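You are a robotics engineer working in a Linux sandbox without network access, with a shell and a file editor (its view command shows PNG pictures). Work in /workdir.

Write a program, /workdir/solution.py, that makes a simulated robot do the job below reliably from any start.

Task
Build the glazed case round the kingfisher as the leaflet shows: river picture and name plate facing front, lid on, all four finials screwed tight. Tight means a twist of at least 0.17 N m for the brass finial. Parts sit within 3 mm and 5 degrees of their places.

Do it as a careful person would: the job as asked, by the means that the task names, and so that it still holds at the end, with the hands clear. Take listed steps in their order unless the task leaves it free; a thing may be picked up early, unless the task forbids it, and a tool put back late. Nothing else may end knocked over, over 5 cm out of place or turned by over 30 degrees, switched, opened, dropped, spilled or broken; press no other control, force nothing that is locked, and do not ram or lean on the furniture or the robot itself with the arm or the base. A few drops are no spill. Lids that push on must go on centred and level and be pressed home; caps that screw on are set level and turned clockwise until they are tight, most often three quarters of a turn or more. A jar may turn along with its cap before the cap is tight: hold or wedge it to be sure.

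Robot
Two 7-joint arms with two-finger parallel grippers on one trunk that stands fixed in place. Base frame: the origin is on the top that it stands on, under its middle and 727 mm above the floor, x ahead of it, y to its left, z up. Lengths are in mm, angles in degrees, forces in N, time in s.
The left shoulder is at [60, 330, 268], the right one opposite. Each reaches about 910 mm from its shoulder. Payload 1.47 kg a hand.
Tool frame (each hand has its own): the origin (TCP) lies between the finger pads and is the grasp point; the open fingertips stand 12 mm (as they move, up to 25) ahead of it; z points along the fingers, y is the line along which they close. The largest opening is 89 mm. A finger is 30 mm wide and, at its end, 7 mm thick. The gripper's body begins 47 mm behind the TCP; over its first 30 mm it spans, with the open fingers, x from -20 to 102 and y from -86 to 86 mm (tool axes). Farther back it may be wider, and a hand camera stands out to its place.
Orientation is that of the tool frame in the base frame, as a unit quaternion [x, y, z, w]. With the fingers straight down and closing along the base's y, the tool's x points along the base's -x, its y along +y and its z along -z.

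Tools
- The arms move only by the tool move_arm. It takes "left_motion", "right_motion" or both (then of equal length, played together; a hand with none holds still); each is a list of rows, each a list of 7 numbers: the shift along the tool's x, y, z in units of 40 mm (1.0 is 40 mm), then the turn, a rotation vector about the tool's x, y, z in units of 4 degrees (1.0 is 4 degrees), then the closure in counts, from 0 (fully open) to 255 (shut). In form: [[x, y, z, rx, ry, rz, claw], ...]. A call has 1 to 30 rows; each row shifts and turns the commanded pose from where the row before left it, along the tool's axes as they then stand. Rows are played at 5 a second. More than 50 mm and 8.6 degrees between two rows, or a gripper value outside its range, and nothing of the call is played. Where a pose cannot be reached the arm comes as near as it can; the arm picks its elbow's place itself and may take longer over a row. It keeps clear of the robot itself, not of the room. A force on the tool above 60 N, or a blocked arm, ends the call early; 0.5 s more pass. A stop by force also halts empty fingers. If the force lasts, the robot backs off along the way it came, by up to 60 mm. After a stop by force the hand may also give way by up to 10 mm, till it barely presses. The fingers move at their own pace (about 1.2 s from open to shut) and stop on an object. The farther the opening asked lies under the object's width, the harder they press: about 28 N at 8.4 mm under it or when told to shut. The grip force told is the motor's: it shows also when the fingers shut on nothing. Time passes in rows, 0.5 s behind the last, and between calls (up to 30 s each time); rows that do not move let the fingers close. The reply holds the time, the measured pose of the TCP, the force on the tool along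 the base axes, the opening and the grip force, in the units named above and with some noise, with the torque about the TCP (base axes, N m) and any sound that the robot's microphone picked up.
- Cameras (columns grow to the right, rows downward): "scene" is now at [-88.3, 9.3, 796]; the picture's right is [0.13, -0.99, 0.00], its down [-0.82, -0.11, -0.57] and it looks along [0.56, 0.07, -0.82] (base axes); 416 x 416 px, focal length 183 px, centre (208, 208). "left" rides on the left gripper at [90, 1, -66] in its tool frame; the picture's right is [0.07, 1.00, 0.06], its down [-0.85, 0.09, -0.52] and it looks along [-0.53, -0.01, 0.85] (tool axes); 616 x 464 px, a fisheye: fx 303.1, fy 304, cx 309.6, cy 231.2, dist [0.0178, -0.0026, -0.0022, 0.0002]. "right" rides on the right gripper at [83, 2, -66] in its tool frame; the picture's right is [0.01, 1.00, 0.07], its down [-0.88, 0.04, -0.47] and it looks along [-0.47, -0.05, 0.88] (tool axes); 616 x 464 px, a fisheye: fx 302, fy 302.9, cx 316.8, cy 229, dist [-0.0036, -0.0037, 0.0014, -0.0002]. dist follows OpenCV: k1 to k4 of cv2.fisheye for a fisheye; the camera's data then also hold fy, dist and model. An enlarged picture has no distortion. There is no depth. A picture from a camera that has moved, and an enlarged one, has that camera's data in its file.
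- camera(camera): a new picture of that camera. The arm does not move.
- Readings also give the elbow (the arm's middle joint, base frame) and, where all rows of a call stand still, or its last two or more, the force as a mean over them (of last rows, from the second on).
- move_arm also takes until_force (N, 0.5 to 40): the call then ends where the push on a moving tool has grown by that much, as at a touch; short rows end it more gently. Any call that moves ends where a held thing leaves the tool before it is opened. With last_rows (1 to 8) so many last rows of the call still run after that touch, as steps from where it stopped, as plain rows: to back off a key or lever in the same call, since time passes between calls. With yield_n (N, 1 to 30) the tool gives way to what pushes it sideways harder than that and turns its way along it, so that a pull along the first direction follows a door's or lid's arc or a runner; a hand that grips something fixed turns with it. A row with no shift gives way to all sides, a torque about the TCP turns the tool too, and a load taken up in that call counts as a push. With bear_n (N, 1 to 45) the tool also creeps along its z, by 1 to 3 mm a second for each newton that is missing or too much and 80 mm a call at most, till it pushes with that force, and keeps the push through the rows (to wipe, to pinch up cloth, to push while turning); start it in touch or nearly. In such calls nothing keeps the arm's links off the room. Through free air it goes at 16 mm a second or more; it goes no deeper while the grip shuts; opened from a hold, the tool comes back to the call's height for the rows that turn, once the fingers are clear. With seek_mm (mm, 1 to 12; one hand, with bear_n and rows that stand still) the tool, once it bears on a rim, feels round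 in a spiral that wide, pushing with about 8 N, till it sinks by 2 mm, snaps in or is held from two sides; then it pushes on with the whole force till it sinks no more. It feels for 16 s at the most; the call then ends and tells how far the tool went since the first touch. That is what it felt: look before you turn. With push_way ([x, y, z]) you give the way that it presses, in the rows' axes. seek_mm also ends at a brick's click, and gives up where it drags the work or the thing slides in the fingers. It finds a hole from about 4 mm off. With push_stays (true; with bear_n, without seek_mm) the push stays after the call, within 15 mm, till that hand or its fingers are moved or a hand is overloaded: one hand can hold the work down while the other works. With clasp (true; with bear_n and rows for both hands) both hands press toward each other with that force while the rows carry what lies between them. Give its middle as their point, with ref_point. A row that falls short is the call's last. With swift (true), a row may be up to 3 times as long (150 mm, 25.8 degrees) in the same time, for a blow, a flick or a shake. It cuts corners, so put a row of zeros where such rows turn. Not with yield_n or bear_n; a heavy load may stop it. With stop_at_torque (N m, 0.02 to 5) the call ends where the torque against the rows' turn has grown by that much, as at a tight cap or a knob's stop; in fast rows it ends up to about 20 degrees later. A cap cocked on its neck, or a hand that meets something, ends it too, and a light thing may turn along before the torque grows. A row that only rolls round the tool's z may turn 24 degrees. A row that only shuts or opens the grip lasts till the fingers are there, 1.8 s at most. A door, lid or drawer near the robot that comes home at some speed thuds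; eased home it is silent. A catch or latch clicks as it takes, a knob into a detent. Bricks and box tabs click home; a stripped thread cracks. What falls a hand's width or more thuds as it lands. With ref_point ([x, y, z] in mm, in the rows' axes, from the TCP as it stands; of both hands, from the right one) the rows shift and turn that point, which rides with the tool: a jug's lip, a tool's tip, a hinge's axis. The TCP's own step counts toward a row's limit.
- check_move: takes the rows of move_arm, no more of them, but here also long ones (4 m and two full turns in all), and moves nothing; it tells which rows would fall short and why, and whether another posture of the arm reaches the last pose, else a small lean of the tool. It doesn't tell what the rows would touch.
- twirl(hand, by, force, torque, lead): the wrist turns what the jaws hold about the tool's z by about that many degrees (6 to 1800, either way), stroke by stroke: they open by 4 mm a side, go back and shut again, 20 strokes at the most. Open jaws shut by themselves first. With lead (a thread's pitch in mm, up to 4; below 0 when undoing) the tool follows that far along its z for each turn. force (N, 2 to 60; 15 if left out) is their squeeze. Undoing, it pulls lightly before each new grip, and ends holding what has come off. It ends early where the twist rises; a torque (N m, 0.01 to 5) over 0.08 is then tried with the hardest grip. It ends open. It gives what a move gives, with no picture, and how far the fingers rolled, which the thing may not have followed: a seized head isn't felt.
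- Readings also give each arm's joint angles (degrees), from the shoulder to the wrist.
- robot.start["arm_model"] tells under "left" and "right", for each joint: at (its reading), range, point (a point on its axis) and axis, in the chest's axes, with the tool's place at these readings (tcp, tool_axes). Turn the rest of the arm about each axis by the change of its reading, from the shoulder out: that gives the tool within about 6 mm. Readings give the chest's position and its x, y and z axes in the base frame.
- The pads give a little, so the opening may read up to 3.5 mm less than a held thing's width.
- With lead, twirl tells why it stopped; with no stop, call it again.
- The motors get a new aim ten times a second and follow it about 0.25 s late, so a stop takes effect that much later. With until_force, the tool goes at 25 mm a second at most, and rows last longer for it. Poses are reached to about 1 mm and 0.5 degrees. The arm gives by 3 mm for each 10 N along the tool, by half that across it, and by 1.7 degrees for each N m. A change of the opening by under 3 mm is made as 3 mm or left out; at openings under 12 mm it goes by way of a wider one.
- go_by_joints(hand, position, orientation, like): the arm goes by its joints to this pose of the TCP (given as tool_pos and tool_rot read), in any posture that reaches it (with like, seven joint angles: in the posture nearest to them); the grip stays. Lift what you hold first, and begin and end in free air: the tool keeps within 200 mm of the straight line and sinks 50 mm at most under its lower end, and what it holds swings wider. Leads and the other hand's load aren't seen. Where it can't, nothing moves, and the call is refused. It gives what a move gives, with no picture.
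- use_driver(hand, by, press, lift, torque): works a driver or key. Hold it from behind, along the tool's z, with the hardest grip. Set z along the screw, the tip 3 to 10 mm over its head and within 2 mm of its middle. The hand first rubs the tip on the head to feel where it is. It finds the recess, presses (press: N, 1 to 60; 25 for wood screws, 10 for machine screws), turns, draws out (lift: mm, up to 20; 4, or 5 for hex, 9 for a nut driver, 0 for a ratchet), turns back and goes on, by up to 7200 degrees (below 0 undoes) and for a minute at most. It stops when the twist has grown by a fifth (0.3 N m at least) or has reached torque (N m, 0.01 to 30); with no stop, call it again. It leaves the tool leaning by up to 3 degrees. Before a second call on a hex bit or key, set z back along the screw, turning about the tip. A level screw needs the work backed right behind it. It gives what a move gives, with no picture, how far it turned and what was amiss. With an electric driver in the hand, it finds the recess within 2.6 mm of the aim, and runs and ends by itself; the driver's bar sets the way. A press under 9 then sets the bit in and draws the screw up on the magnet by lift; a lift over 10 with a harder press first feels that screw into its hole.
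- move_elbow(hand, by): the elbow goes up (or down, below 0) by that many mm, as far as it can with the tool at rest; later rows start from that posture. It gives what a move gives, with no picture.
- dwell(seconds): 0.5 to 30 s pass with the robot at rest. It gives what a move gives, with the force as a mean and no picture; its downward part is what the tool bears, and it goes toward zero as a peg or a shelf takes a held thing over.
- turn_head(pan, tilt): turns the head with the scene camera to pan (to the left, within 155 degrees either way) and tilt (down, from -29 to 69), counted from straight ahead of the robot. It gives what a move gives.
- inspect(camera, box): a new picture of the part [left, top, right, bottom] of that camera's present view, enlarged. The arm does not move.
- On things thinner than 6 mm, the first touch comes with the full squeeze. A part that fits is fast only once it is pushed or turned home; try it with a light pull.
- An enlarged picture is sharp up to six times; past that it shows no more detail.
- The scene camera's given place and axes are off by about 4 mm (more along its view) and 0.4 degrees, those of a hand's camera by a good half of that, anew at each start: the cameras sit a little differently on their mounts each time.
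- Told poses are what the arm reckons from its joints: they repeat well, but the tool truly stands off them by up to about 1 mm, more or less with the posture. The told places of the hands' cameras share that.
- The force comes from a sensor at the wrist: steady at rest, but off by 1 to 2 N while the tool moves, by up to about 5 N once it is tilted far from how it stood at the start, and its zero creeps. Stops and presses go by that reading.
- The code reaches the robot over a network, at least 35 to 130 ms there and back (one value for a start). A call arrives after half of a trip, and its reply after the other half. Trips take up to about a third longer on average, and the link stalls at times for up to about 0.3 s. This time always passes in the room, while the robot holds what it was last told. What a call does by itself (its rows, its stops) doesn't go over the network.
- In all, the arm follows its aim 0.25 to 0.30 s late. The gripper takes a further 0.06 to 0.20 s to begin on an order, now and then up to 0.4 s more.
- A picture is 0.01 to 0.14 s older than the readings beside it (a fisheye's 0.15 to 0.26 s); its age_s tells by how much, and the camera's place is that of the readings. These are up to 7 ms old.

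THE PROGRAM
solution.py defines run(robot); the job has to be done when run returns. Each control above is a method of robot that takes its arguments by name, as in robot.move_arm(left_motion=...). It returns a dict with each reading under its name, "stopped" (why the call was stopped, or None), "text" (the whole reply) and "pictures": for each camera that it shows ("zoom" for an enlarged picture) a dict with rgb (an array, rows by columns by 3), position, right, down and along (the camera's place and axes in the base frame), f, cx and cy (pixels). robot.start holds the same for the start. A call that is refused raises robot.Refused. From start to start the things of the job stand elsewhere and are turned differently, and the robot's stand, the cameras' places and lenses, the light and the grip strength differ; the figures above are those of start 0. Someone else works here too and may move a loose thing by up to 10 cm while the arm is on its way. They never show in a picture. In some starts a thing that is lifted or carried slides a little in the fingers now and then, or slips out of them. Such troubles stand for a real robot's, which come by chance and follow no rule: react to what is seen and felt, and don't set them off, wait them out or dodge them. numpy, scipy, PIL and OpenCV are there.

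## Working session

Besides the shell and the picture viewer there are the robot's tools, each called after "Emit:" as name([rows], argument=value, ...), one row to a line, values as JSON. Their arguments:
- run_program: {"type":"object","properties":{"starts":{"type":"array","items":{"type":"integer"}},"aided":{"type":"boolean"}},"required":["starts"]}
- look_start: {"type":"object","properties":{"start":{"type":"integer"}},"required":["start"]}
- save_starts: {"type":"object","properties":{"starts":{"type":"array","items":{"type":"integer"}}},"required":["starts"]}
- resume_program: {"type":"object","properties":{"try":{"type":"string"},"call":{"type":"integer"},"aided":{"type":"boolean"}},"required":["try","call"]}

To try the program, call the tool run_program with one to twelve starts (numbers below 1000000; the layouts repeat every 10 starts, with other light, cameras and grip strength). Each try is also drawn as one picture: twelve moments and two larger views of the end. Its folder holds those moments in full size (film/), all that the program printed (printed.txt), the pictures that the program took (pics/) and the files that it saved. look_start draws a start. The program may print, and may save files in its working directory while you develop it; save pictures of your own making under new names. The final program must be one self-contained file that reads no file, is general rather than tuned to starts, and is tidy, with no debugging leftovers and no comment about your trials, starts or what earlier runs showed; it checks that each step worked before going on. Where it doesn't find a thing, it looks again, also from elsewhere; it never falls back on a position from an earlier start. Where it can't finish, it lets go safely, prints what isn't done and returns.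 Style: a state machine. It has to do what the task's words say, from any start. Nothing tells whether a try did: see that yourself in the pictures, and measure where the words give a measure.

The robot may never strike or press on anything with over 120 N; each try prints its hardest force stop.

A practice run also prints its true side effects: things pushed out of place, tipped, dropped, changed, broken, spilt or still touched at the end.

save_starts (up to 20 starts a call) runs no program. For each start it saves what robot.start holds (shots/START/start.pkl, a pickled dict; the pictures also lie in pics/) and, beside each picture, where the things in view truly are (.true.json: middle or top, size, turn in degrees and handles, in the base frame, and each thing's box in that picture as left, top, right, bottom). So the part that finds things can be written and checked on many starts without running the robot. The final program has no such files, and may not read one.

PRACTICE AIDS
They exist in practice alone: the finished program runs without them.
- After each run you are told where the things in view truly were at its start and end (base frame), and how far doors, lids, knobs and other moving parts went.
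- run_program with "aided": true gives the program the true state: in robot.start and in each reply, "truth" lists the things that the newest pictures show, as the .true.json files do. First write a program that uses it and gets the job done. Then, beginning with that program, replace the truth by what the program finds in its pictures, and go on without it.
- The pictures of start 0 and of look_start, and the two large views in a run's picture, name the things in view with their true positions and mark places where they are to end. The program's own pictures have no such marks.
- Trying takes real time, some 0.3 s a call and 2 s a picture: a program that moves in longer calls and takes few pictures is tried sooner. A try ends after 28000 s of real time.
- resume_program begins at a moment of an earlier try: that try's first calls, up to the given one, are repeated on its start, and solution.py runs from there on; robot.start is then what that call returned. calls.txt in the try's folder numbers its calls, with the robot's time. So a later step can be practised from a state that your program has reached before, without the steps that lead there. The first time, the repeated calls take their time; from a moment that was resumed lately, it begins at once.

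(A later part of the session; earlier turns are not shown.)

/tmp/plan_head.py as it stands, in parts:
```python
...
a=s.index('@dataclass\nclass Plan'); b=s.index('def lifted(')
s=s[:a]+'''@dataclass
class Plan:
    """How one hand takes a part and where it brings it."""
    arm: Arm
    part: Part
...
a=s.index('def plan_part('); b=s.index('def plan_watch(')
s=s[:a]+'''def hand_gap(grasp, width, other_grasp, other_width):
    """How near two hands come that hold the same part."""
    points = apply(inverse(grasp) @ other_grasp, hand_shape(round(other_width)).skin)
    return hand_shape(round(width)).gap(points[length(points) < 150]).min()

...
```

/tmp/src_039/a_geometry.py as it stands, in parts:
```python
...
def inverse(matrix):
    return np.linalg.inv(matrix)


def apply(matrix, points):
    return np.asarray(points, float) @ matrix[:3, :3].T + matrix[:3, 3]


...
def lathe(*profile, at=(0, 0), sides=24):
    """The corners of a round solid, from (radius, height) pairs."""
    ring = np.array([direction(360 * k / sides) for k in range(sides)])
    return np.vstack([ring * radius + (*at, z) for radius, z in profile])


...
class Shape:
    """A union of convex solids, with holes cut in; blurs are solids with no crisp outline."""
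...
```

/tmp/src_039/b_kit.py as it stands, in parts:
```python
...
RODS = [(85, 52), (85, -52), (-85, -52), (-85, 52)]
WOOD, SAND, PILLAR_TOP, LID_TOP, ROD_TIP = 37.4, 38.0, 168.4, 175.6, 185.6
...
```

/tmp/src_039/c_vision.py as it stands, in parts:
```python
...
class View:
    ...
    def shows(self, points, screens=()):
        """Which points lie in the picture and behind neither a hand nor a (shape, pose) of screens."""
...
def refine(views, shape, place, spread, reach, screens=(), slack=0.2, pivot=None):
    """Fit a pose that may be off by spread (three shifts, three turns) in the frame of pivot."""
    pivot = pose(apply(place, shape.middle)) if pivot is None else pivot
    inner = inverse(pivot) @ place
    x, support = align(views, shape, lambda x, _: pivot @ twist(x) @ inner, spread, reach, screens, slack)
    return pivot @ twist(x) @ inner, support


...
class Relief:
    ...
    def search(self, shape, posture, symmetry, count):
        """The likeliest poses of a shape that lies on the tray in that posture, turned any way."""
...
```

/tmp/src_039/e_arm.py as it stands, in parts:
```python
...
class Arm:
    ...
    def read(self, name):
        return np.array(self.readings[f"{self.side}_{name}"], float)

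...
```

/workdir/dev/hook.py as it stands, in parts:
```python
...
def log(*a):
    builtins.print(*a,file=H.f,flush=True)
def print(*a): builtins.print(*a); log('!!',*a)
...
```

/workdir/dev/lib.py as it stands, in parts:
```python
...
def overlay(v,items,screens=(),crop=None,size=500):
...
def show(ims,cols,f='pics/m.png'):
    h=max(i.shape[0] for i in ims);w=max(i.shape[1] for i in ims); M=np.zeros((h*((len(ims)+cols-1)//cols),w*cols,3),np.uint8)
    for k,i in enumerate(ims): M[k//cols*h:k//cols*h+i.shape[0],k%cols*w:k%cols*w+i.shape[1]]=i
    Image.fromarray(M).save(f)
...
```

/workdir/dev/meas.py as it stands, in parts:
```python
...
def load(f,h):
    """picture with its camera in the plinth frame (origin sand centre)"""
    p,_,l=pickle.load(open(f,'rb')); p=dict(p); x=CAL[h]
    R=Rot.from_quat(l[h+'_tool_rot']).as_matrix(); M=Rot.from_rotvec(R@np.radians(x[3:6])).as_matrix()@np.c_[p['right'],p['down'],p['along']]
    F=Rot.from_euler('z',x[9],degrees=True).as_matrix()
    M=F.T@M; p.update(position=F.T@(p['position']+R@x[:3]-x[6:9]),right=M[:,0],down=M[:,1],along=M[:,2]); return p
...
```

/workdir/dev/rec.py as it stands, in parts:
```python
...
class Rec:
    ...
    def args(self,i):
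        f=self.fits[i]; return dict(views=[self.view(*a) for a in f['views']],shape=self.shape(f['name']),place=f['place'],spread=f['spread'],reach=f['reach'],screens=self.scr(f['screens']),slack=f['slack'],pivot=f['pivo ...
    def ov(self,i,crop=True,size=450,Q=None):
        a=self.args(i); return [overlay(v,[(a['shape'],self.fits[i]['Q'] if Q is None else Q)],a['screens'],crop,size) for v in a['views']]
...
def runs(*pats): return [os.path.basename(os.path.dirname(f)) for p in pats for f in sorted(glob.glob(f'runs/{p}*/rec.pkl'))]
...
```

```bash
cd /workdir && grep -n "!!" runs/039_start133/log.txt; n=$(grep -n "does not get tight" runs/039_start133/log.txt | head -1 | cut -d: -f1); sed -n "$((n-42)),$((n+32))p" runs/039_start133/log.txt | cut -c1-250
```

```text
469:!! approach: go_by_joints was refused: it found no way there; nothing moved
584:!! lift: the part slipped out of the fingers
642:!! approach: the finial is not where it was
897:!! screw: the finial does not get tight
962:!! The case is built and all four finials are tight.
963:!! sim 2212 real 4009 press 54 N
    #1338 l move P [-80.9  44.7 210.3] F [-0.9 -0.2  0.7] w 24.4  
    #1339 l move P [-80.8  44.7 210.5] F [-0.8 -0.2  0.8] w 24.4  
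    #1340 l move P [-82.3  44.7 210.1] F [-0.8 -0.1  1. ] w 24.4  
    #1341 l move P [-81.4  43.7 210.8] F [-0.5 -0.1  0.8] w 24.4  
    #1342 l move P [-81.4  43.8 210.5] F [-0.4  0.   0.8] w 24.4  
    #1343 l move P [-81.4  43.8 205.3] F [-0.9  0.2  1.7] w 24.4 4 stopped in row 5 (left hand): touch
    #1344 l move P [-81.1  45.  209.9] F [-0.5 -0.2  0.9] w 24.4  
    #1345 l move P [-81.   46.8 210. ] F [-0.5 -0.5  1.2] w 24.4  
    #1346 l move P [-81.   46.8 209.9] F [-0.7 -0.5  1.1] w 24.4  
    #1347 l move P [-81.   46.8 209.9] F [-0.5 -0.5  1.1] w 24.4  
    #1348 l move P [-81.9  46.1 210.8] F [-0.7 -0.2  0.9] w 24.4  
    #1349 l move P [-82.   45.5 205.2] F [-1.   0.1  2. ] w 24.4 4 stopped in row 5 (left hand): touch
    #1350 l move P [-81.9  46.1 209.8] F [-0.5 -0.3  1.2] w 24.4  
    #1351 l move P [-81.8  45.9 209.9] F [-0.6 -0.2  1.1] w 24.4  
    #1352 l move P [-83.5  45.6 210. ] F [-0.5  0.   1.1] w 24.4  
    #1353 l move P [-81.9  45.9 211. ] F [-0.5 -0.1  0.9] w 24.4  
    #1354 l move P [-82.6  45.1 210.5] F [-0.5 -0.3  1.1] w 24.4  
    #1355 l move P [-82.6  44.  205.2] F [-0.5  0.   1.7] w 24.4 4 stopped in row 5 (left hand): touch
    #1356 l move P [-82.   45.6 210.1] F [-0.6 -0.4  0.8] w 24.4  
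    #1357 l move P [-79.8  46.1 210.8] F [-0.5 -0.1  0.8] w 24.4  
    #1358 l move P [-80.   46.2 210.6] F [-0.4 -0.1  0.8] w 24.4  
    #1359 l move P [-80.9  45.6 210.4] F [-0.4 -0.2  0.8] w 24.4  
    #1360 l move P [-80.   44.8 210.2] F [-0.3 -0.3  0.9] w 24.4  
    #1361 l move P [-80.1  44.8 210.2] F [-0.2 -0.1  0.9] w 24.4  
    #1362 l move P [-79.7  44.7 205.2] F [-0.4 -0.3  1.7] w 24.4 4 stopped in row 5 (left hand): touch
    #1363 l move P [-80.8  45.7 210.1] F [-0.4 -0.1  0.6] w 24.4  
    #1364 l move P [-81.5  44.8 210.8] F [-0.3 -0.1  0.8] w 24.4  
    #1365 l move P [-81.2  43.3 210.4] F [-0.4 -0.3  1. ] w 24.4  
    #1366 l move P [-80.9  42.9 205. ] F [-0.5 -0.1  2. ] w 24.4 4 stopped in row 5 (left hand): touch
  height 8.1
SCREW finial #1366 t 1870 real 3325
    #1367 l move P [-81.1  43.4 205.1] F [-0.2 -0.2  1.6] w 36.4  
    #1368 l move P [-81.   51.4 203.4] F [-0.5 -0.3  1.3] w 36.4  
    #1369 l move P [-81.   49.9 203.7] F [-0.3 -0.4  1.2] w 36.4  
    #1370 l twir P [-81.   49.9 203.7] F [-0.5 -0.4  1.2] w 0.0  fingers rolled: 0.0 | stopped: the jaws are shut, and hold nothing
    #1371 l twir P [-81.   49.9 203.7] F [-0.4 -0.4  1.3] w 0.0  fingers rolled: 0.0 | stopped: the jaws are shut, and hold nothing
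    #1372 l twir P [-81.   49.9 203.6] F [-0.5 -0.3  1.3] w 0.0  fingers rolled: 0.0 | stopped: the jaws are shut, and hold nothing
    #1373 l twir P [-81.   49.9 203.7] F [-0.5 -0.3  1.3] w 0.0  fingers rolled: 0.0 | stopped: the jaws are shut, and hold nothing
    #1374 l twir P [-81.   49.9 203.7] F [-0.3 -0.3  1.4] w 0.0  fingers rolled: 0.0 | stopped: the jaws are shut, and hold nothing
    #1375 l twir P [-81.   49.9 203.6] F [-0.3 -0.2  1.4] w 0.0  fingers rolled: 0.0 | stopped: the jaws are shut, and hold nothing
    #1376 l twir P [-81.   49.9 203.7] F [-0.4 -0.2  1.4] w 0.0  fingers rolled: 0.0 | stopped: the jaws are shut, and hold nothing
    #1377 l twir P [-81.   49.9 203.6] F [-0.4 -0.1  1.5] w 0.0  fingers rolled: 0.0 | stopped: the jaws are shut, and hold nothing
!! screw: the finial does not get tight
RECOVER finial #1377 t 1890 real 3345
    #1378 l move P [-81.   50.2 223.7] F [-0.6  0.   1.2] w 0.0  
WAKE  #1378 t 1891 real 3346
    #1379 l move P [-81.4  49.8 320.9] F [-0.4 -0.2  1.3] w 0.0  
SURVEY  #1382 t 1897 real 3352
   [('fin', -76, 27, 184, 121)]
CHOOSE  #1529 t 1968 real 3518
  plan left finial lean 121 room 20.0 20.0 [-81.3  49.7 167.9] RELAY
APPROACH finial #1529 t 1968 real 3523
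    #1530 l move P [215.7 356.6 378.8] F [-0.2 -0.4  1.4] w 32.1  
  fit258 finial v[261] q 0.82 [-0.2  0.1 -0.1] [-0.6  0.1 -0.2]
    #1534 l move P [-76.7  29.6 232.3] F [-0.4 -0.1  1.6] w 32.1 10 
  fit259 finial v[262] q 0.84 [ 0.1  0.5 -0. ] [ 0.3  0.  -0. ]
    #1537 l move P [-76.8  29.4 232.3] F [-0.4 -0.2  1.5] w 32.1 10 
PICK finial #1537 t 2003 real 3551
    #1538 l move P [-76.8  29.8 202.5] F [-0.1 -0.4  1.4] w 32.1 6 
    #1539 l move P [-76.7  29.7 202.7] F [-0.2 -0.3  1.5] w 24.8  
LIFT finial #1539 t 2006 real 3555
    #1540 l move P [-76.9  29.6 227.1] F [-0.3 -0.3  1. ] w 24.8  
HAND_OVER finial #1540 t 2008 real 3558
    #1541 l move P [-77.3  29.9 339.8] F [-0.3 -0.5  1.1] w 24.8  
    #1543 r move P [-345.8 -321.2  378.8] F [-1.5  0.9 -0.1] w 23.9  
  fit260 finial v[263, 264] q 0.74 [ 1.   0.5 -0.4] [-0.  -0.5  0. ]
    #1549 r move P [  3.9  56.8 367.2] F [ 2.2  3.1 -0.4] w 23.9 6 
  fit261 finial v[265, 266] q 0.67 [ 0.   0.5 -0. ] [ 0.  0. -0.]
    #1553 r move P [  2.2  70.7 360.8] F [ 2.   2.8 -0.1] w 23.9 6 
    #1554 r move P [ -1.2 101.9 347.1] F [ 2.   3.2 -0.3] w 23.9 6 
    #1555 r move P [ -1.5 101.7 346.6] F [1.4 2.5 0. ] w 13.2  
    #1556 l move P [  1.7 154.5 335.1] F [-3.1  0.4 -0.8] w 32.1  
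    #1557 l move P [ 45.5 244.3 381.7] F [-3.2  0.4 -0.9] w 32.1  
CARRY finial #1560 t 2033 real 3587
ALIGN finial #1562 t 2038 real 3593
```

```bash
cd /workdir && n=$(grep -n "does not find its way" runs/039_start139/log.txt | head -1 | cut -d: -f1); sed -n "$((n-52)),$((n+30))p" runs/039_start139/log.txt | cut -c1-170; sed -n 1,14p runs/039_start138/log.txt | cut -c1-600
```

```text
LIFT finial #711 t 892 real 1366
    #712 l move P [331.6   8.8  52.6] F [-1.9  0.  -0.2] w 22.9  
    #713 l move P [331.7   8.9  69.2] F [-1.5  0.3 -0.3] w 22.9  
    #714 l move P [191.5  79.   69.4] F [-1.2  0.  -0.3] w 22.9  
    #715 l move P [191.7  80.3 103.3] F [-1.6  0.2 -0.3] w 22.9  
    #716 l move P [156.6  79.8 103.4] F [-1.6  0.  -0.2] w 22.9  
CARRY finial #716 t 898 real 1378
    #717 l move P [157.1  79.8 290. ] F [-1.7  0.1 -0.1] w 22.9  
ALIGN finial #719 t 906 real 1390
  fit197 plinth v[167, 168, 169] q 0.71 [ 0.5 -0.1  1. ] [-0.1  0.   0.1]
  fit198 plinth v[167] q 0.86 [0.1 0.2 1.2] [-0.2  0.   0. ]
  fit199 plinth v[168, 169] q 0.72 [ 0.2 -0.9  0.5] [-0.1  0.1  0. ]
  fit200 finial v[167, 168, 169] q 0.65 [-0.3 -0.1  1.4] [-0.  -0.8  0. ]
    #725 l move P [ 79.5  48.2 222.3] F [-1.7  0.2 -0.3] w 22.9  
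  fit201 plinth v[170, 171, 172] q 0.57 [ 0.5 -1.5  0.1] [-0.   0.1 -0. ]
  fit202 plinth v[170] q 0.37 [-0.5 -0.1 -0.4] [-0.   0.1 -0.1]
  fit203 plinth v[171, 172] q 0.67 [0.1 0.2 0.3] [-0.1  0.1 -0. ]
  fit204 finial v[170, 171, 172] q 0.53 [-0.6  0.8 -1. ] [ 0.  -0.1  0. ]
    #730 l move P [ 80.   47.9 203.4] F [-1.5  0.2  0. ] w 22.9 6 
INSERT finial #730 t 915 real 1406
    #731 l move P [ 79.9  48.  203.5] F [-1.6  0.3  0. ] w 22.9  
    #732 l move P [ 79.9  48.  203.5] F [-1.7  0.4 -0.2] w 22.9  
    #733 l move P [ 79.1  47.  203.1] F [-1.7  0.3  0. ] w 22.9  
    #734 l move P [ 79.   48.  203.1] F [-1.7  0.2  0. ] w 22.9  
    #735 l move P [ 79.1  47.9 203.1] F [-1.7  0.2  0. ] w 22.9  
    #736 l move P [ 79.5  46.9 201. ] F [-2.1  0.4  0.8] w 22.9 4 stopped in row 4 (left hand): touch
    #737 l move P [ 79.3  47.5 203.6] F [-1.8  0.2 -0.3] w 22.9  
    #738 l move P [ 79.7  46.3 203.3] F [-1.8  0.2 -0.3] w 22.9  
    #739 l move P [ 79.6  46.3 203.4] F [-1.9  0.3 -0.3] w 22.9  
    #740 l move P [ 79.7  46.1 200.9] F [-1.9  0.3  0.6] w 22.9 4 stopped in row 4 (left hand): touch
    #741 l move P [ 79.6  46.1 203.8] F [-1.7  0.2 -0.2] w 22.9  
    #742 l move P [ 80.1  48.5 203.5] F [-1.6  0.1 -0.2] w 22.9  
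    #743 l move P [ 80.   48.5 203.4] F [-1.5  0.  -0.3] w 22.9  
    #744 l move P [ 79.   48.2 203.3] F [-1.7  0.2 -0.1] w 22.9  
    #745 l move P [ 78.9  49.  203.2] F [-1.7  0.3 -0.1] w 22.9  
    #746 l move P [ 79.9  48.9 204.2] F [-1.5 -0.1  0. ] w 22.9  
    #747 l move P [ 79.6  49.  200.8] F [-2.  -0.2  0.1] w 22.9 4 stopped in row 4 (left hand): touch
    #748 l move P [ 79.4  49.2 203.6] F [-1.8 -0.1 -0.5] w 22.9  
    #749 l move P [ 78.7  47.6 203.5] F [-1.8  0.2 -0.2] w 22.9  
    #750 l move P [ 78.8  47.6 203.6] F [-1.7  0.1 -0.2] w 22.9  
    #751 l move P [ 77.9  47.5 203.2] F [-1.7  0.2 -0.1] w 22.9  
    #752 l move P [ 78.   46.9 201.1] F [-2.   0.3  0.7] w 22.9 4 stopped in row 4 (left hand): touch
    #753 l move P [ 77.5  48.1 203.7] F [-1.7  0.2 -0.4] w 22.9  
    #754 l move P [ 80.9  47.6 203.7] F [-1.7  0.1 -0.1] w 22.9  
    #755 l move P [ 81.1  47.1 200.7] F [-2.1  0.3  0.5] w 22.9 4 stopped in row 4 (left hand): touch
    #756 l move P [ 80.9  47.2 203.8] F [-1.7  0.2 -0.4] w 22.9  
    #757 l move P [ 79.1  45.5 203.4] F [-1.7  0.1 -0.4] w 22.9  
    #758 l move P [ 79.8  45.1 200.8] F [-1.9  0.2  0.9] w 22.9 4 stopped in row 4 (left hand): touch
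    #759 l move P [ 80.   45.3 203.9] F [-1.7  0.1 -0.3] w 22.9  
    #760 l move P [ 79.6  49.9 203.6] F [-1.8  0.2 -0.4] w 22.9  
    #761 l move P [ 79.2  49.6 199.4] F [-2.1 -0.1 -0.3] w 22.9 4 stopped in row 5 (left hand): touch
    #762 l move P [ 80.   49.5 204.6] F [-1.6  0.1  0. ] w 22.9  
!! insert: the finial does not find its way in
RECOVER finial #762 t 946 real 1479
    #763 l move P [ 79.3  49.7 224.8] F [-1.8  0.2 -0.5] w 22.9  
CARRY finial #763 t 947 real 1481
    #764 l move P [ 79.6  49.6 290.6] F [-1.9  0.  -0.5] w 22.9  
ALIGN finial #766 t 950 real 1485
  fit205 plinth v[173, 174, 175] q 0.71 [-0.3  1.4  0.9] [-0.1  0.   0.1]
  fit206 plinth v[173] q 0.85 [-0.1  0.3  1. ] [-0.2  0.  -0. ]
  fit207 plinth v[174, 175] q 0.72 [ 0.4 -0.8  0.4] [-0.1  0.1 -0. ]
  fit208 finial v[173, 174, 175] q 0.65 [ 0.8 -0.4  1. ] [-0. -1. -0.]
    #772 l move P [ 78.7  48.7 222.4] F [-1.6  0.1 -0.2] w 22.9  
  fit209 plinth v[176, 177, 178] q 0.56 [ 0.6 -1.2  0.2] [-0.   0.1  0. ]
  fit210 plinth v[176] q 0.29 [-0.5  0.   0. ] [-0. -0.  0.]
  fit211 plinth v[177, 178] q 0.66 [0.1 0.1 0.3] [-0.1  0.1 -0.1]
  fit212 finial v[176, 177, 178] q 0.56 [-0.7 -0.3 -0.8] [ 0.  -0.1  0. ]
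    #777 l move P [ 79.3  47.6 203.9] F [-2.   0.4 -0.4] w 22.9 6 
INSERT finial #777 t 959 real 1500
    #778 l move P [ 79.3  47.8 203.7] F [-1.9  0.2 -0.3] w 22.9  
    #779 l move P [ 79.3  47.7 203.8] F [-2.   0.2 -0.3] w 22.9  
    #780 l move P [ 79.   48.9 204.8] F [-1.9  0.1 -0.4] w 22.9  
    #781 l move P [ 79.1  48.8 204.7] F [-1.8  0.1 -0.4] w 22.9  
    #782 l move P [ 78.3  47.7 204.5] F [-2.   0.2 -0.3] w 22.9  
    #783 l move P [ 78.4  47.2 200.6] F [-2.   0.3  0.5] w 22.9 4 stopped in row 5 (left hand): touch
    #784 l move P [ 78.4  47.7 204.4] F [-1.7  0.2 -0.1] w 22.9  
    #785 l move P [ 78.9  46.9 204.5] F [-1.8  0.3 -0.3] w 22.9  
    #786 l move P [ 78.6  46.2 200.7] F [-2.2  0.5  0.6] w 22.9 4 stopped in row 5 (left hand): touch
    #787 l move P [ 78.6  47.1 203.9] F [-2.   0.3 -0.5] w 22.9  
    #788 l move P [ 79.4  49.4 203.4] F [-1.9  0.2 -0.6] w 22.9  
    #789 l move P [ 79.3  48.4 200.7] F [-2.   0.3  0.5] w 22.9 4 stopped in row 4 (left hand): touch
    #790 l move P [ 78.6  49.6 203.5] F [-1.8  0.4 -0.4] w 22.9  
    #791 l move P [ 77.7  48.1 203.9] F [-1.9  0.2 -0.1] w 22.9  
WAKE  #0 t 0 real 0
    #1 l move P [474.8 123.7 319.5] F [-0.2 -0.5 -0.2] w 88.7  
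    #3 r move P [ 411.6 -211.2  320.1] F [-0.1  0.1 -0.2] w 88.7  
FIND_PLINTH  #4 t 10 real 8
  scale 0.9208 [461.3  12.5   1.9] [array([-0.4, -0.4,  0.1]), array([ 0.4,  0.4, -0.1])] [[0.07, -0.11], [0.06, -0.09]]
SURVEY  #50 t 71 real 80
   [('lid', 249, 121, 8, 0), ('bac', -194, 83, 4, 2), ('wid', -231, 152, 4, 3), ('nar', -337, 82, 5, 3), ('nar', -337, 9, 5, 3), ('pil', -249, -12, 0, 0), ('pil', -255, -63, 0, 0), ('pil', -171, 4, 0, 0), ('pil', -171, -56, 0, 0), ('nam', -333, -70, 5, 1), ('peb', 323, -64, 13, 0), ('kin', 185, -64, 16, 1), ('fin', 321, -4, 1, 0), ('fin', 153, -5, 1, 0), ('fin', 226, 17, 1, 0), ('fin', 272, -4, 1, 0)]
CHOOSE  #148 t 127 real 217
  plan left name plate lean 0 room 16.3 6.6 [ -0.  -71.   26.9] 
APPROACH name plate #148 t 127 real 218
    #149 l move P [266.3 341.1 376.2] F [ 0.2 -0.2 -0.3] w 16.8  
  fit0 name plate v[22] q 0.95 [ 0.2  0.5 -0. ] [-0.  -0.   0.2]
    #153 l move P [-341.7  -70.4   72. ] F [-0.2 -0.5 -0.1] w 16.8  
  fit1 name plate v[23] q 0.98 [ 1.  -0.5  0. ] [-0.2 -0.  -0. ]
```

```bash
cd /workdir && cat > dev/ins_stats.py <<'E'
import glob,re,sys,collections
for f in [f for p in sys.argv[1:] for f in sorted(glob.glob(f'runs/{p}*/log.txt'))]:
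    t=open(f).read(); out=[]
    for m in re.finditer(r'^INSERT (.*?) #\d+.*?\n((?:  .*\n)*)(!!)?',t,re.M):
        n=len(re.findall(r' 4 (?:stopped|$)',m[2],re.M))
        if n>1 or m[1]=='finial': out.append(m[1][:3]+str(n)+('!' if m[3] else ''))
    print(f.split('/')[1],*out)
E
python dev/ins_stats.py 028 029 038 039; n=$(grep -n "does not find its way" runs/039_start139/log.txt | head -1 | cut -d: -f1); sed -n "$((n+31)),$((n+50))p" runs/039_start139/log.txt | grep "stopped\|SCREW\|height" | cut -c1-170;  n=$(grep -n "does not get tight" runs/039_start133/log.txt | head -1 | cut -d: -f1); sed -n "$((n-84)),$((n-43))p" runs/039_start133/log.txt | cut -c1-150
```

```text
028_start100 fin1 fin1 fin1 fin1
028_start101 fin1 fin1 fin1 fin1
028_start102
028_start103 nam3 fin1 fin1 fin1 fin1
028_start105 fin3 fin1 fin1 fin3
028_start106
028_start107
028_start108 peb3 fin1 fin1 fin1 fin3
028_start109
028_start112
028_start116 fin1 fin3 fin1 fin1
028_start119
029_start102 fin1 fin3 fin1 fin1
029_start106 fin1 fin1 fin1 fin1
029_start107 fin1 fin1 fin1 fin1
029_start109 fin1 fin3 fin1 fin1
029_start112
029_start119 fin1 fin1 fin1 fin1
029_start120 bac2 fin1 fin1 fin1 fin1
029_start121 fin1 fin1 fin1 fin1
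038_start122 fin3 fin1 fin3 fin1
038_start123 nam3 fin1 fin1 fin1 fin1
038_start125
038_start126 fin1 fin1 fin1 fin1
038_start127 nam5 fin3 fin1 fin1 fin1
038_start128 fin1 fin1 fin1 fin1
038_start129 fin1 fin1 fin1 fin1
038_start130 fin1 fin1 fin1 fin1
039_start131 nam3 fin1 fin3 fin1 fin1
039_start132 fin3 fin1 fin3 fin1
039_start133 fin2 fin1 fin1 fin6 fin1
039_start135 nam5 kin2 fin3 fin3 fin1 fin1
039_start136 fin1 fin1 fin1 fin1
039_start137 fin1 fin1 fin1 fin1
039_start138 pil2 fin1 fin1 fin1 fin1
039_start139 fin7! fin7 fin1 fin3 fin1
    #792 l move P [ 78.   47.9 200.6] F [-2.2  0.4  0.5] w 22.9 4 stopped in row 5 (left hand): touch
    #796 l move P [ 79.8  48.  200.7] F [-2.3  0.5  0.6] w 22.9 4 stopped in row 5 (left hand): touch
    #799 l move P [ 79.4  45.8 200.7] F [-2.4  0.4  0.4] w 22.9 4 stopped in row 5 (left hand): touch
    #803 l move P [ 78.9  50.5 196. ] F [-2.   0.4  0.6] w 22.9 4 stopped in row 5 (left hand): touch
  height 5.4
SCREW finial #803 t 985 real 1559
    #808 l twir P [ 79.1  50.2 191.6] F [-2.   0.6  0.2] w 35.3  fingers rolled: 332.0 | stopped: the twist at the wrist rose to the torque asked for
  fit243 plinth v[238, 239, 240] q 0.58 [ 0.2 -0.5  0.3] [ 0.  -0.1 -0.2]
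  fit244 plinth v[238] q 0.80 [-0.4  0.2  0.1] [-0.1 -0.1 -0. ]
  fit245 plinth v[239, 240] q 0.75 [-0.3 -1.9  0.5] [ 0.  -0.2 -0.1]
  fit246 finial v[238, 239, 240] q 0.64 [-0.1 -0.   0.6] [-0.2  0.1 -0. ]
  fit247 finial v[238, 239, 240] q 0.64 [-0.1  0.   0.6] [-0.8  0.4 -0.2]
CHOOSE  #1299 t 1792 real 3209
  plan left finial lean 0 room 10.8 15.2 [-81.3  49.7 167.9] 
APPROACH finial #1299 t 1792 real 3215
  fit248 finial v[241] q 0.93 [-0.2  0.9 -0. ] [ 0. -0.  0.]
    #1305 l move P [173.6 -25.2  69.2] F [-0.5 -0.3  1.5] w 36.4  
  fit249 finial v[242] q 0.86 [ 0.3 -0.3 -0. ] [-0. -0.  0.]
    #1308 l move P [173.3 -24.9  69.2] F [-0.5 -0.2  1.6] w 36.4  
PICK finial #1308 t 1809 real 3228
    #1309 l move P [173.  -24.5  27. ] F [-0.5  0.1  1.3] w 36.4 6 
    #1310 l move P [173.8 -25.2  27.5] F [-0.4  0.1  1.4] w 36.4  
    #1311 l move P [172.9 -24.7  27.3] F [-0.5 -0.2  1.2] w 36.4  
    #1312 l move P [173.  -24.8  27.4] F [-0.4 -0.2  1.3] w 36.4  
    #1313 l move P [174.4 -24.5  27.2] F [-0.4  0.   1.3] w 36.4  
    #1314 l move P [174.1 -25.4  27. ] F [-0.3 -0.2  1.5] w 24.4  
LIFT finial #1314 t 1816 real 3235
    #1315 l move P [173.7 -24.5  52. ] F [-0.6 -0.2  1.1] w 24.4  
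    #1316 l move P [173.9 -24.2  59.6] F [-0.4 -0.3  1.1] w 24.4  
    #1317 l move P [173.6 115.3  59.5] F [-0.6 -0.4  0.9] w 24.4  
    #1318 l move P [173.4 116.  164.3] F [-0.7  0.   0.9] w 24.4  
    #1319 l move P [-36.  116.1 164.4] F [-0.8 -0.3  0.9] w 24.4  
CARRY finial #1319 t 1823 real 3246
    #1320 l move P [-35.3 116.1 290.3] F [-0.5  0.   0.7] w 24.4  
ALIGN finial #1323 t 1830 real 3252
  fit250 plinth v[243, 244, 245] q 0.72 [ 0.1 -1.8  0.6] [ 0.  -0.1 -0. ]
  fit251 plinth v[243] q 0.24 [-0.2 -0.  -0. ] [ 0. -0.  0.]
  fit252 plinth v[244, 245] q 0.75 [-0.2 -0.1  0.8] [ 0.  -0.1 -0. ]
  fit253 finial v[243, 244, 245] q 0.54 [-1.9  0.1  1.2] [0.  0.8 0. ]
    #1329 l move P [-80.5  47.9 228. ] F [-0.7  0.1  1.2] w 24.4  
  fit254 plinth v[246, 247, 248] q 0.75 [-0.2  0.   0.6] [-0.  -0.1 -0. ]
  fit255 plinth v[246] q 0.53 [-0.3 -0.8 -0.6] [ 0.  -0.1  0.1]
  fit256 plinth v[247, 248] q 0.79 [-0.2 -0.   0.7] [-0.  -0.1 -0. ]
  fit257 finial v[246, 247, 248] q 0.46 [-2.6 -0.1  0.6] [-0.  0.  0.]
    #1334 l move P [-81.5  45.6 210.2] F [-0.7 -0.1  1.1] w 24.4 6 
INSERT finial #1334 t 1838 real 3269
    #1335 l move P [-81.4  45.6 210.6] F [-0.6  0.   1.1] w 24.4  
    #1336 l move P [-81.2  45.5 205.2] F [-0.7  0.2  1.9] w 24.4 4 stopped in row 5 (left hand): touch
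    #1337 l move P [-80.9  46.4 210.6] F [-0.6 -0.3  0.6] w 24.4  
```

```bash
cd /workdir && python - <<'E'
exec(open('dev/rec.py').read())
R=Rec('039_start133'); ims=R.ov(253,size=380)+R.ov(251,crop=False,size=380)+R.ov(257,size=380)+R.ov(255,crop=False,size=380)
R=Rec('039_start139'); ims+=R.ov(204,size=380)+R.ov(202,crop=False,size=380)
show(ims,4)
E
```

```text
(no output)
```

View /workdir/pics/m.png

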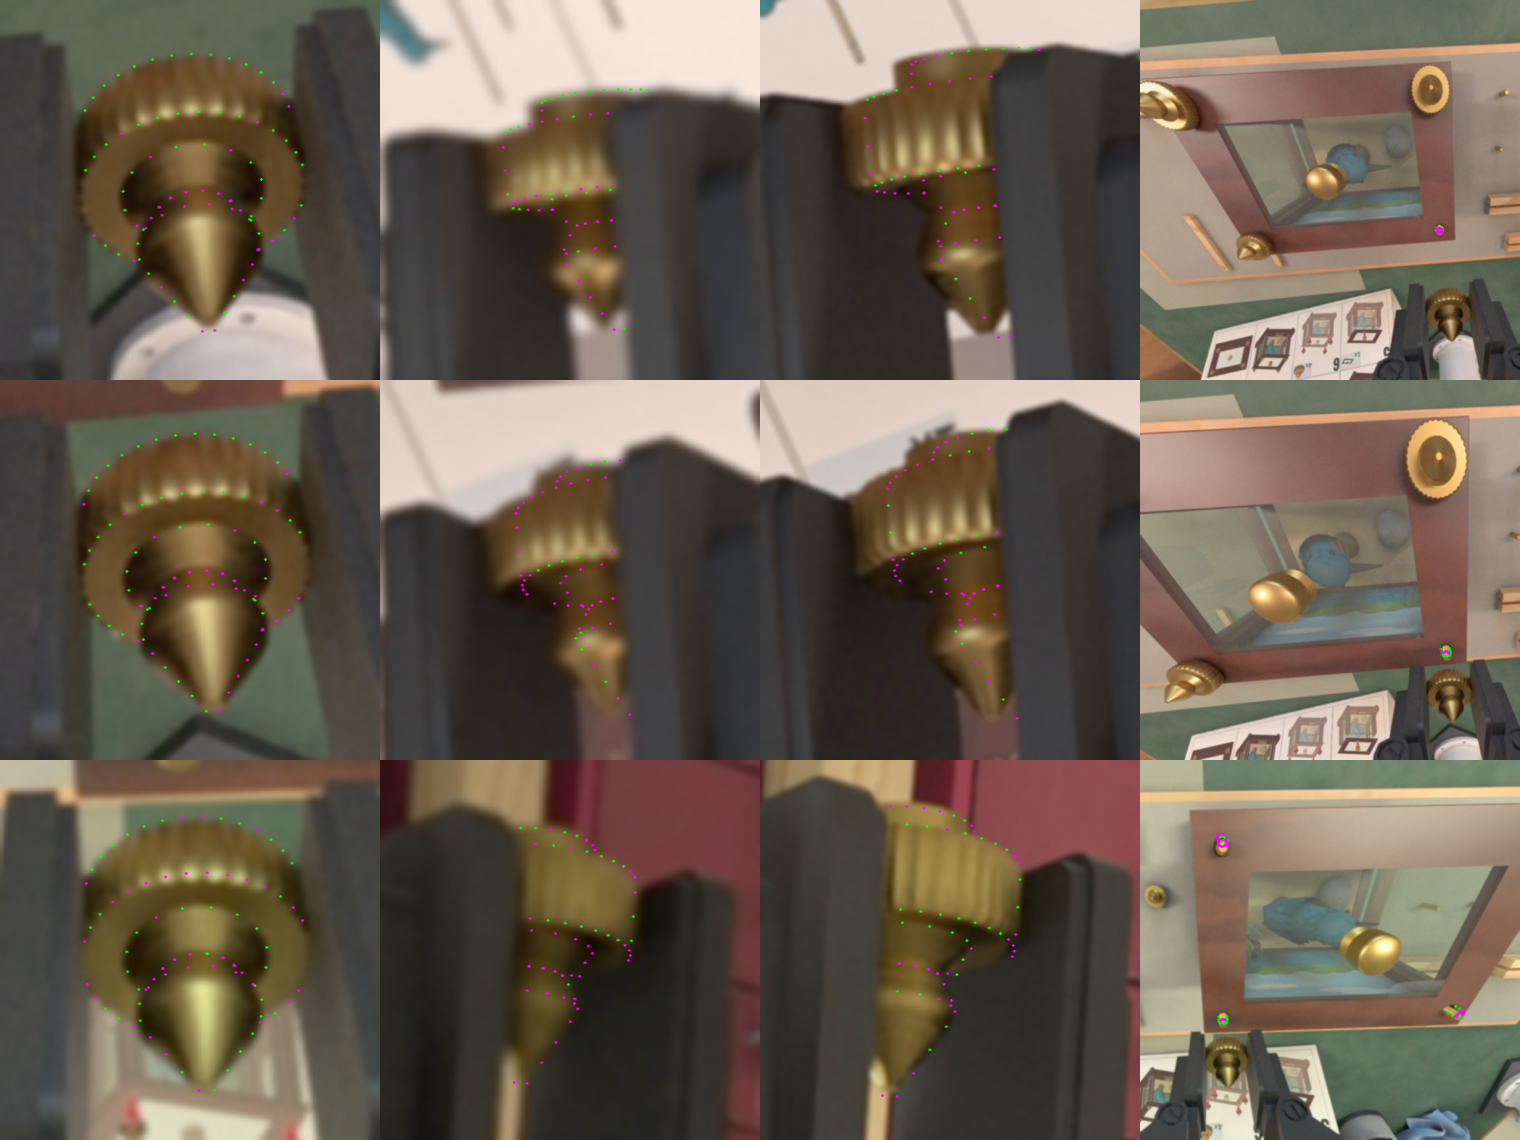

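```bash
cd /workdir && cat > dev/gauge_stats.py <<'E'
import glob,re,sys,collections,numpy as np
np.set_printoptions(precision=1,suppress=True,linewidth=200)
D=collections.defaultdict(list)
for f in [f for p in sys.argv[1:] for f in sorted(glob.glob(f'runs/{p}*/log.txt'))]:
    t=open(f).read()
    for m in re.finditer(r'^ALIGN (.*?) #\d+.*?\n((?:  .*\n)*)INSERT.*\n((?:  .*\n)*)',t,re.M):
        g=[[float(q),*map(float,a.split())] for q,a in re.findall(r'fit\d+ %s v.*? q (\S+) \[(.*?)\]'%m[1],m[2])]
        n=len(re.findall(r' 4 (?:stopped|$)',m[3],re.M)); h=re.search(r'height (\S+)',m[3])
        D[m[1]].append((g[-1][0],*np.sum(g,0)[1:],n,float(h[1]) if h else np.nan,int(f.split('/')[1][-3:])))
for k,v in D.items():
    v=np.array(v); print(k,len(v),'q',np.quantile(v[:,0],[0,.1,.5]).round(2).tolist(),*[a+str(np.quantile(v[:,i+1],[0,.1,.5,.9,1])) for i,a in enumerate('xyz')])
v=np.array(D['finial']); print('height',np.nanquantile(v[:,5],[0,.05,.25,.5,.75,.95,.99,1]))
np.set_printoptions(precision=2); print(v[(v[:,4]>1)|(np.abs(v[:,1])>1.6)|(v[:,3]>2)])
E
python dev/gauge_stats.py 028 029 038 039
```

```text
name plate 33 q [0.75, 0.8, 0.84] x[-2.7 -0.9  0.6  1.7  3.1] y[-1.3 -1.  -0.3  0.9  1.3] z[-1.9 -1.7 -0.5  0.6  2.1]
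pebble 33 q [0.68, 0.7, 0.82] x[-4.8 -1.9 -0.2  0.8  1.5] y[-1.  -0.5  0.   0.8  1.9] z[-1.8 -0.9 -0.1  1.6  3.7]
reed tuft 33 q [0.67, 0.74, 0.81] x[-2.1 -1.2  0.1  1.4  2.3] y[-0.5 -0.4  0.2  0.5  0.8] z[-1.2 -0.8  0.1  1.2  2.2]
kingfisher 31 q [0.61, 0.65, 0.69] x[-1.2 -0.6  0.1  0.5  2. ] y[-0.6 -0.1  0.5  1.3  1.4] z[-2.  -1.   0.   0.8  1.2]
pillar 130 q [0.68, 0.8, 0.85] x[-1.8 -0.6  0.2  1.   1.6] y[-1.1 -0.5  0.1  0.6  1.3] z[-1.4 -0.8 -0.1  0.6 17.2]
backdrop 31 q [0.53, 0.56, 0.6] x[-1.7 -1.1 -0.1  1.   5.3] y[-1.  -0.8 -0.2  0.3  0.5] z[-2.3 -1.8 -0.5  2.3 10.2]
wide pane 31 q [0.61, 0.68, 0.72] x[-3.4 -2.8 -0.3  1.6  4.1] y[-1.2 -0.7 -0.2  0.4  1.2] z[-0.9 -0.2  0.6  1.8  7.4]
narrow pane 61 q [0.55, 0.65, 0.75] x[-4.2 -3.1 -1.6  0.8  3.1] y[-1.3 -0.5  0.2  0.8  1.3] z[-1.6 -0.4  1.   2.1 16.8]
lid 28 q [0.66, 0.75, 0.78] x[-0.8 -0.7  0.2  0.9  2.9] y[-0.6 -0.5 -0.   0.3  1.3] z[-1.  -0.5  0.2  1.1  6.5]
finial 114 q [0.46, 0.52, 0.58] x[-4.5 -1.5 -0.7  0.4  1.3] y[-2.  -0.5  0.1  0.6  1. ] z[-1.5 -0.6  0.4  1.3  4.6]
height [4.7 4.9 5.3 5.7 6.  6.7 8.  8.1]
[[  0.56  -1.8    0.4    1.1    1.     5.9  101.  ]
 [  0.61  -0.7    0.9    0.     3.     6.2  105.  ]
 [  0.58  -1.8    0.2    1.5    1.     6.8  105.  ]
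 [  0.55  -1.9   -0.1    0.1    3.     6.7  105.  ]
 [  0.52   0.4    0.5    0.     3.     5.5  108.  ]
 [  0.64  -0.1    0.2    0.1    3.     5.9  116.  ]
 [  0.58  -0.2   -0.1    1.2    3.     5.6  102.  ]
 [  0.68  -0.4    0.4   -0.2    3.     4.7  109.  ]
 [  0.64  -0.4   -0.5   -1.5    3.     5.8  122.  ]
 [  0.61  -0.6   -0.4   -0.6    3.     5.8  122.  ]
 [  0.52  -2.5    0.3    0.9    1.     5.6  123.  ]
 [  0.51  -2.2   -0.6    1.3    1.     5.8  123.  ]
 [  0.61  -1.4   -1.     0.4    3.     5.7  127.  ]
 [  0.57  -2.    -1.     0.     1.     5.7  127.  ]
 [  0.62  -0.8   -0.4    4.6    1.     6.1  127.  ]
 [  0.6   -1.3    0.6   -0.6    3.     6.   131.  ]
 [  0.53  -1.8    0.     0.2    1.     6.2  131.  ]
 [  0.64  -0.2    0.    -0.4    3.     5.1  132.  ]
 [  0.69  -0.6   -0.3    0.1    3.     6.2  132.  ]
 [  0.65  -1.6    1.     1.1    2.     5.8  133.  ]
 [  0.46  -4.5    0.     1.8    6.     8.1  133.  ]
 [  0.59   0.     0.9    1.1    3.     6.7  135.  ]
 [  0.57  -1.1    0.     1.3    3.     6.6  135.  ]
 [  0.53  -0.9    0.7    0.4    7.      nan 139.  ]
 [  0.56   0.1   -0.7    0.2    7.     5.4  139.  ]
 [  0.64   0.3   -0.7    1.1    3.     5.   139.  ]]
```

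```bash
cd /workdir && python - <<'E'
exec(open('dev/rec.py').read())
def tips(R,i,j=0,size=250):
    a=R.args(i); v=a['views'][j]; C=a['place']; out=[]
    for rod in RODS:
        S=Shape([lathe((3,LID_TOP),(3,ROD_TIP-1.6),(2,ROD_TIP),at=rod,sides=16)],scale=R.scale)
        if v.shows(apply(C,S.corners)).all(): out.append(overlay(v,[(S,C)],crop=True,size=size))
    return out
R=Rec('039_start139')
ims=(tips(R,198)+[np.zeros((9,9,3),np.uint8)]*3)[:3]+(tips(R,201)+[np.zeros((9,9,3),np.uint8)]*3)[:3]+tips(R,202)[:3]
ims+=R.ov(198,False,250)+R.ov(203,False,250)
show(ims,6)
E
```

```text
(no output)
```

View /workdir/pics/m.png

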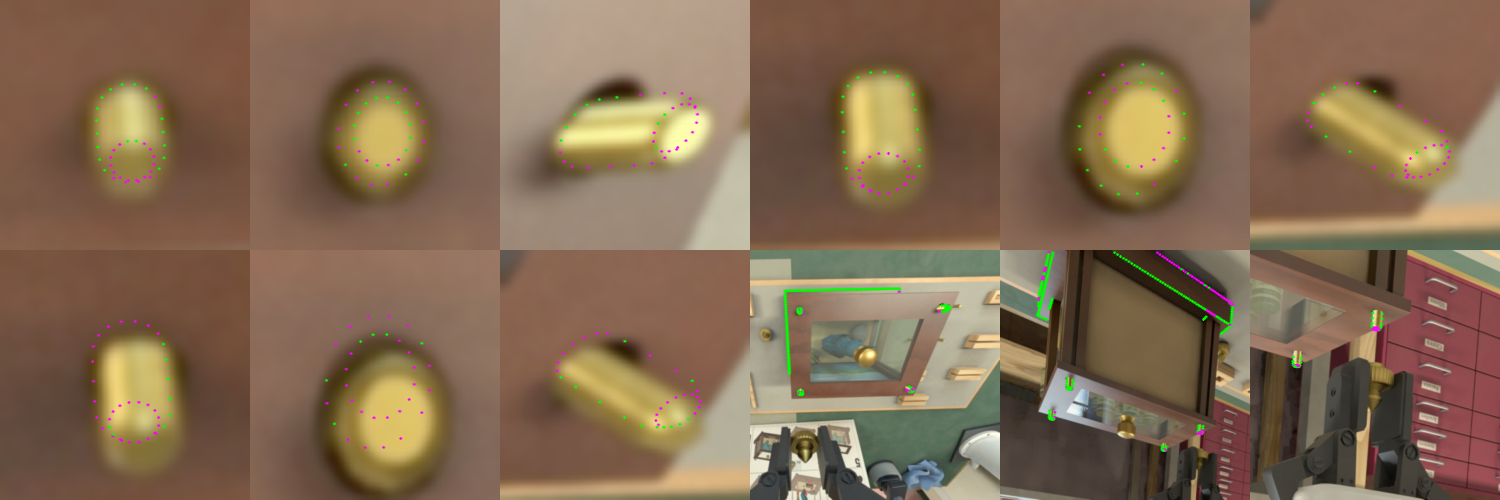

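```bash
cd /workdir && cat > dev/finial_fit.py <<'E'
exec(open('dev/rec.py').read())
A=[]
for n in runs('039'):
    R=Rec(n); I=[i for i,f in enumerate(R.fits) if f['name']=='finial' and f['state'] in('align','verify')]
    A+=[(R.args(i),R.fits[i]['Q'],R.scale,R.fits[i]['state']) for i in I[1::5]]; del R
def model(p,s):
    a,b,c,d,e,f,g,h,i,j,k,l=p
    return Shape([lathe((a,0),(a,b)),lathe((c,b),(c,d),sides=36),lathe((e,d),(f,g),sides=16),lathe((f,g),(f,l),sides=16),lathe((f,l),(h,i),(k,j),sides=16)],[lathe((3.2,0),(3.2,3))],scale=s)
p=np.array([7.1,3.6,12.4,12.6,7.8,4.6,15.6,6.5,19.9,30.2,.6,16.8])
def score(p,free=False):
    M={s:model(p,s) for s in {a[2] for a in A}}; out=[]
    for k,(a,Q,s,st) in enumerate(A):
        P,q=refine(a['views'],M[s],Q,(1,1,1,.5,.5,.01),1.9,a['screens'],.3); out.append(q)
        if free: A[k]=(a,P,s,st)
    return np.nanmean(out)
t0=time.time(); best=score(p,True); print(len(A),best,time.time()-t0,flush=True)
for step in(.7,.35,.2):
    for k in range(len(p)):
        for sg in(1,-1):
            moved=False
            while True:
                q=p.copy(); q[k]+=sg*step
                s=score(q) if q[10]>=0 and q[11]>q[6]+.1 else 0
                if s<=best+.0007: break
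                p,best,moved=q,s,True
            if moved: break
    best=score(p,True); print(step,round(best,3),p,time.time()-t0,flush=True)
E
timeout 570 python dev/finial_fit.py
```

```text
26 0.540038683691723 1.0092387199401855
0.7 0.61 [ 7.1  4.3 12.4 13.3  7.8  4.6 16.3  6.5 22.  29.5  0.6 16.8] 25.138166189193726
0.35 0.642 [ 6.4   4.65 12.4  13.65  7.8   4.6  16.3   6.5  22.   29.5   0.6  16.45] 51.10825729370117
0.2 0.649 [ 6.2   4.85 12.2  13.65  7.8   4.6  16.3   6.7  21.8  29.5   0.6  16.45] 77.28799486160278
```

```bash
cd /workdir && python - <<'E'
exec(open('dev/rec.py').read())
import json
for s in(0,1,8):
    T=json.load(open(glob.glob(f'shots/{s}/pics/*scene.true.json')[0])); T=T['things'] if isinstance(T,dict) else T
    print([(t['size'],t.get('foot_top_z')) for t in T if 'finial' in t['name'] or 'plinth' in t['name']][:2])
def model(p,s):
    a,b,c,d,e,f,g,h,i,j,k,l=p
    return Shape([lathe((a,0),(a,b)),lathe((c,b),(c,d),sides=36),lathe((e,d),(f,g),sides=16),lathe((f,g),(f,l),sides=16),lathe((f,l),(h,i),(k,j),sides=16)],[lathe((3.2,0),(3.2,3))],scale=s)
p=[6.2,4.85,12.2,13.65,7.8,4.6,16.3,6.7,21.8,29.5,.6,16.45]
old=[];new=[]
for n in('039_start131','039_start133','039_start136','039_start138'):
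    R=Rec(n); i=[i for i,f in enumerate(R.fits) if f['name']=='finial' and f['state']=='verify'][0]; a=R.args(i); M=model(p,R.scale)
    P,q=refine(a['views'],M,a['place'],(1,1,1,.5,.5,.01),3,a['screens'],.3); print(q,(inverse(a['place'])@P)[:3,3],R.fits[i]['q'],(inverse(a['place'])@R.fits[i]['Q'])[:3,3])
    old.append(overlay(a['views'][2],[(a['shape'],R.fits[i]['Q'])],a['screens'],True,330)); new.append(overlay(a['views'][2],[(M,P)],a['screens'],True,330))
show(old+new,4)
E
```

```text
[([201.0, 149.0, 173.0], [1.0, 175.0]), ([24.0, 23.0, 26.0], [1.0, 27.0])]
[([207.0, 153.0, 178.0], [3.0, 181.0]), ([25.0, 24.0, 27.0], [3.0, 29.0])]
[([199.0, 148.0, 172.0], [2.0, 173.0]), ([24.0, 23.0, 26.0], [2.0, 27.0])]
0.6844118815289174 [ 0.11  0.34 -0.45] 0.6816226793949981 [-0.01  0.34  0.37]
0.6738491423608043 [-0.    0.17 -0.43] 0.6553230107146285 [0.04 0.23 0.32]
0.5956901551718388 [ 0.26 -0.28 -0.27] 0.5710946778039164 [ 0.08 -0.08  0.33]
0.6896149059098721 [ 0.04  0.24 -0.52] 0.6780102323126951 [-0.02  0.23  0.26]
```

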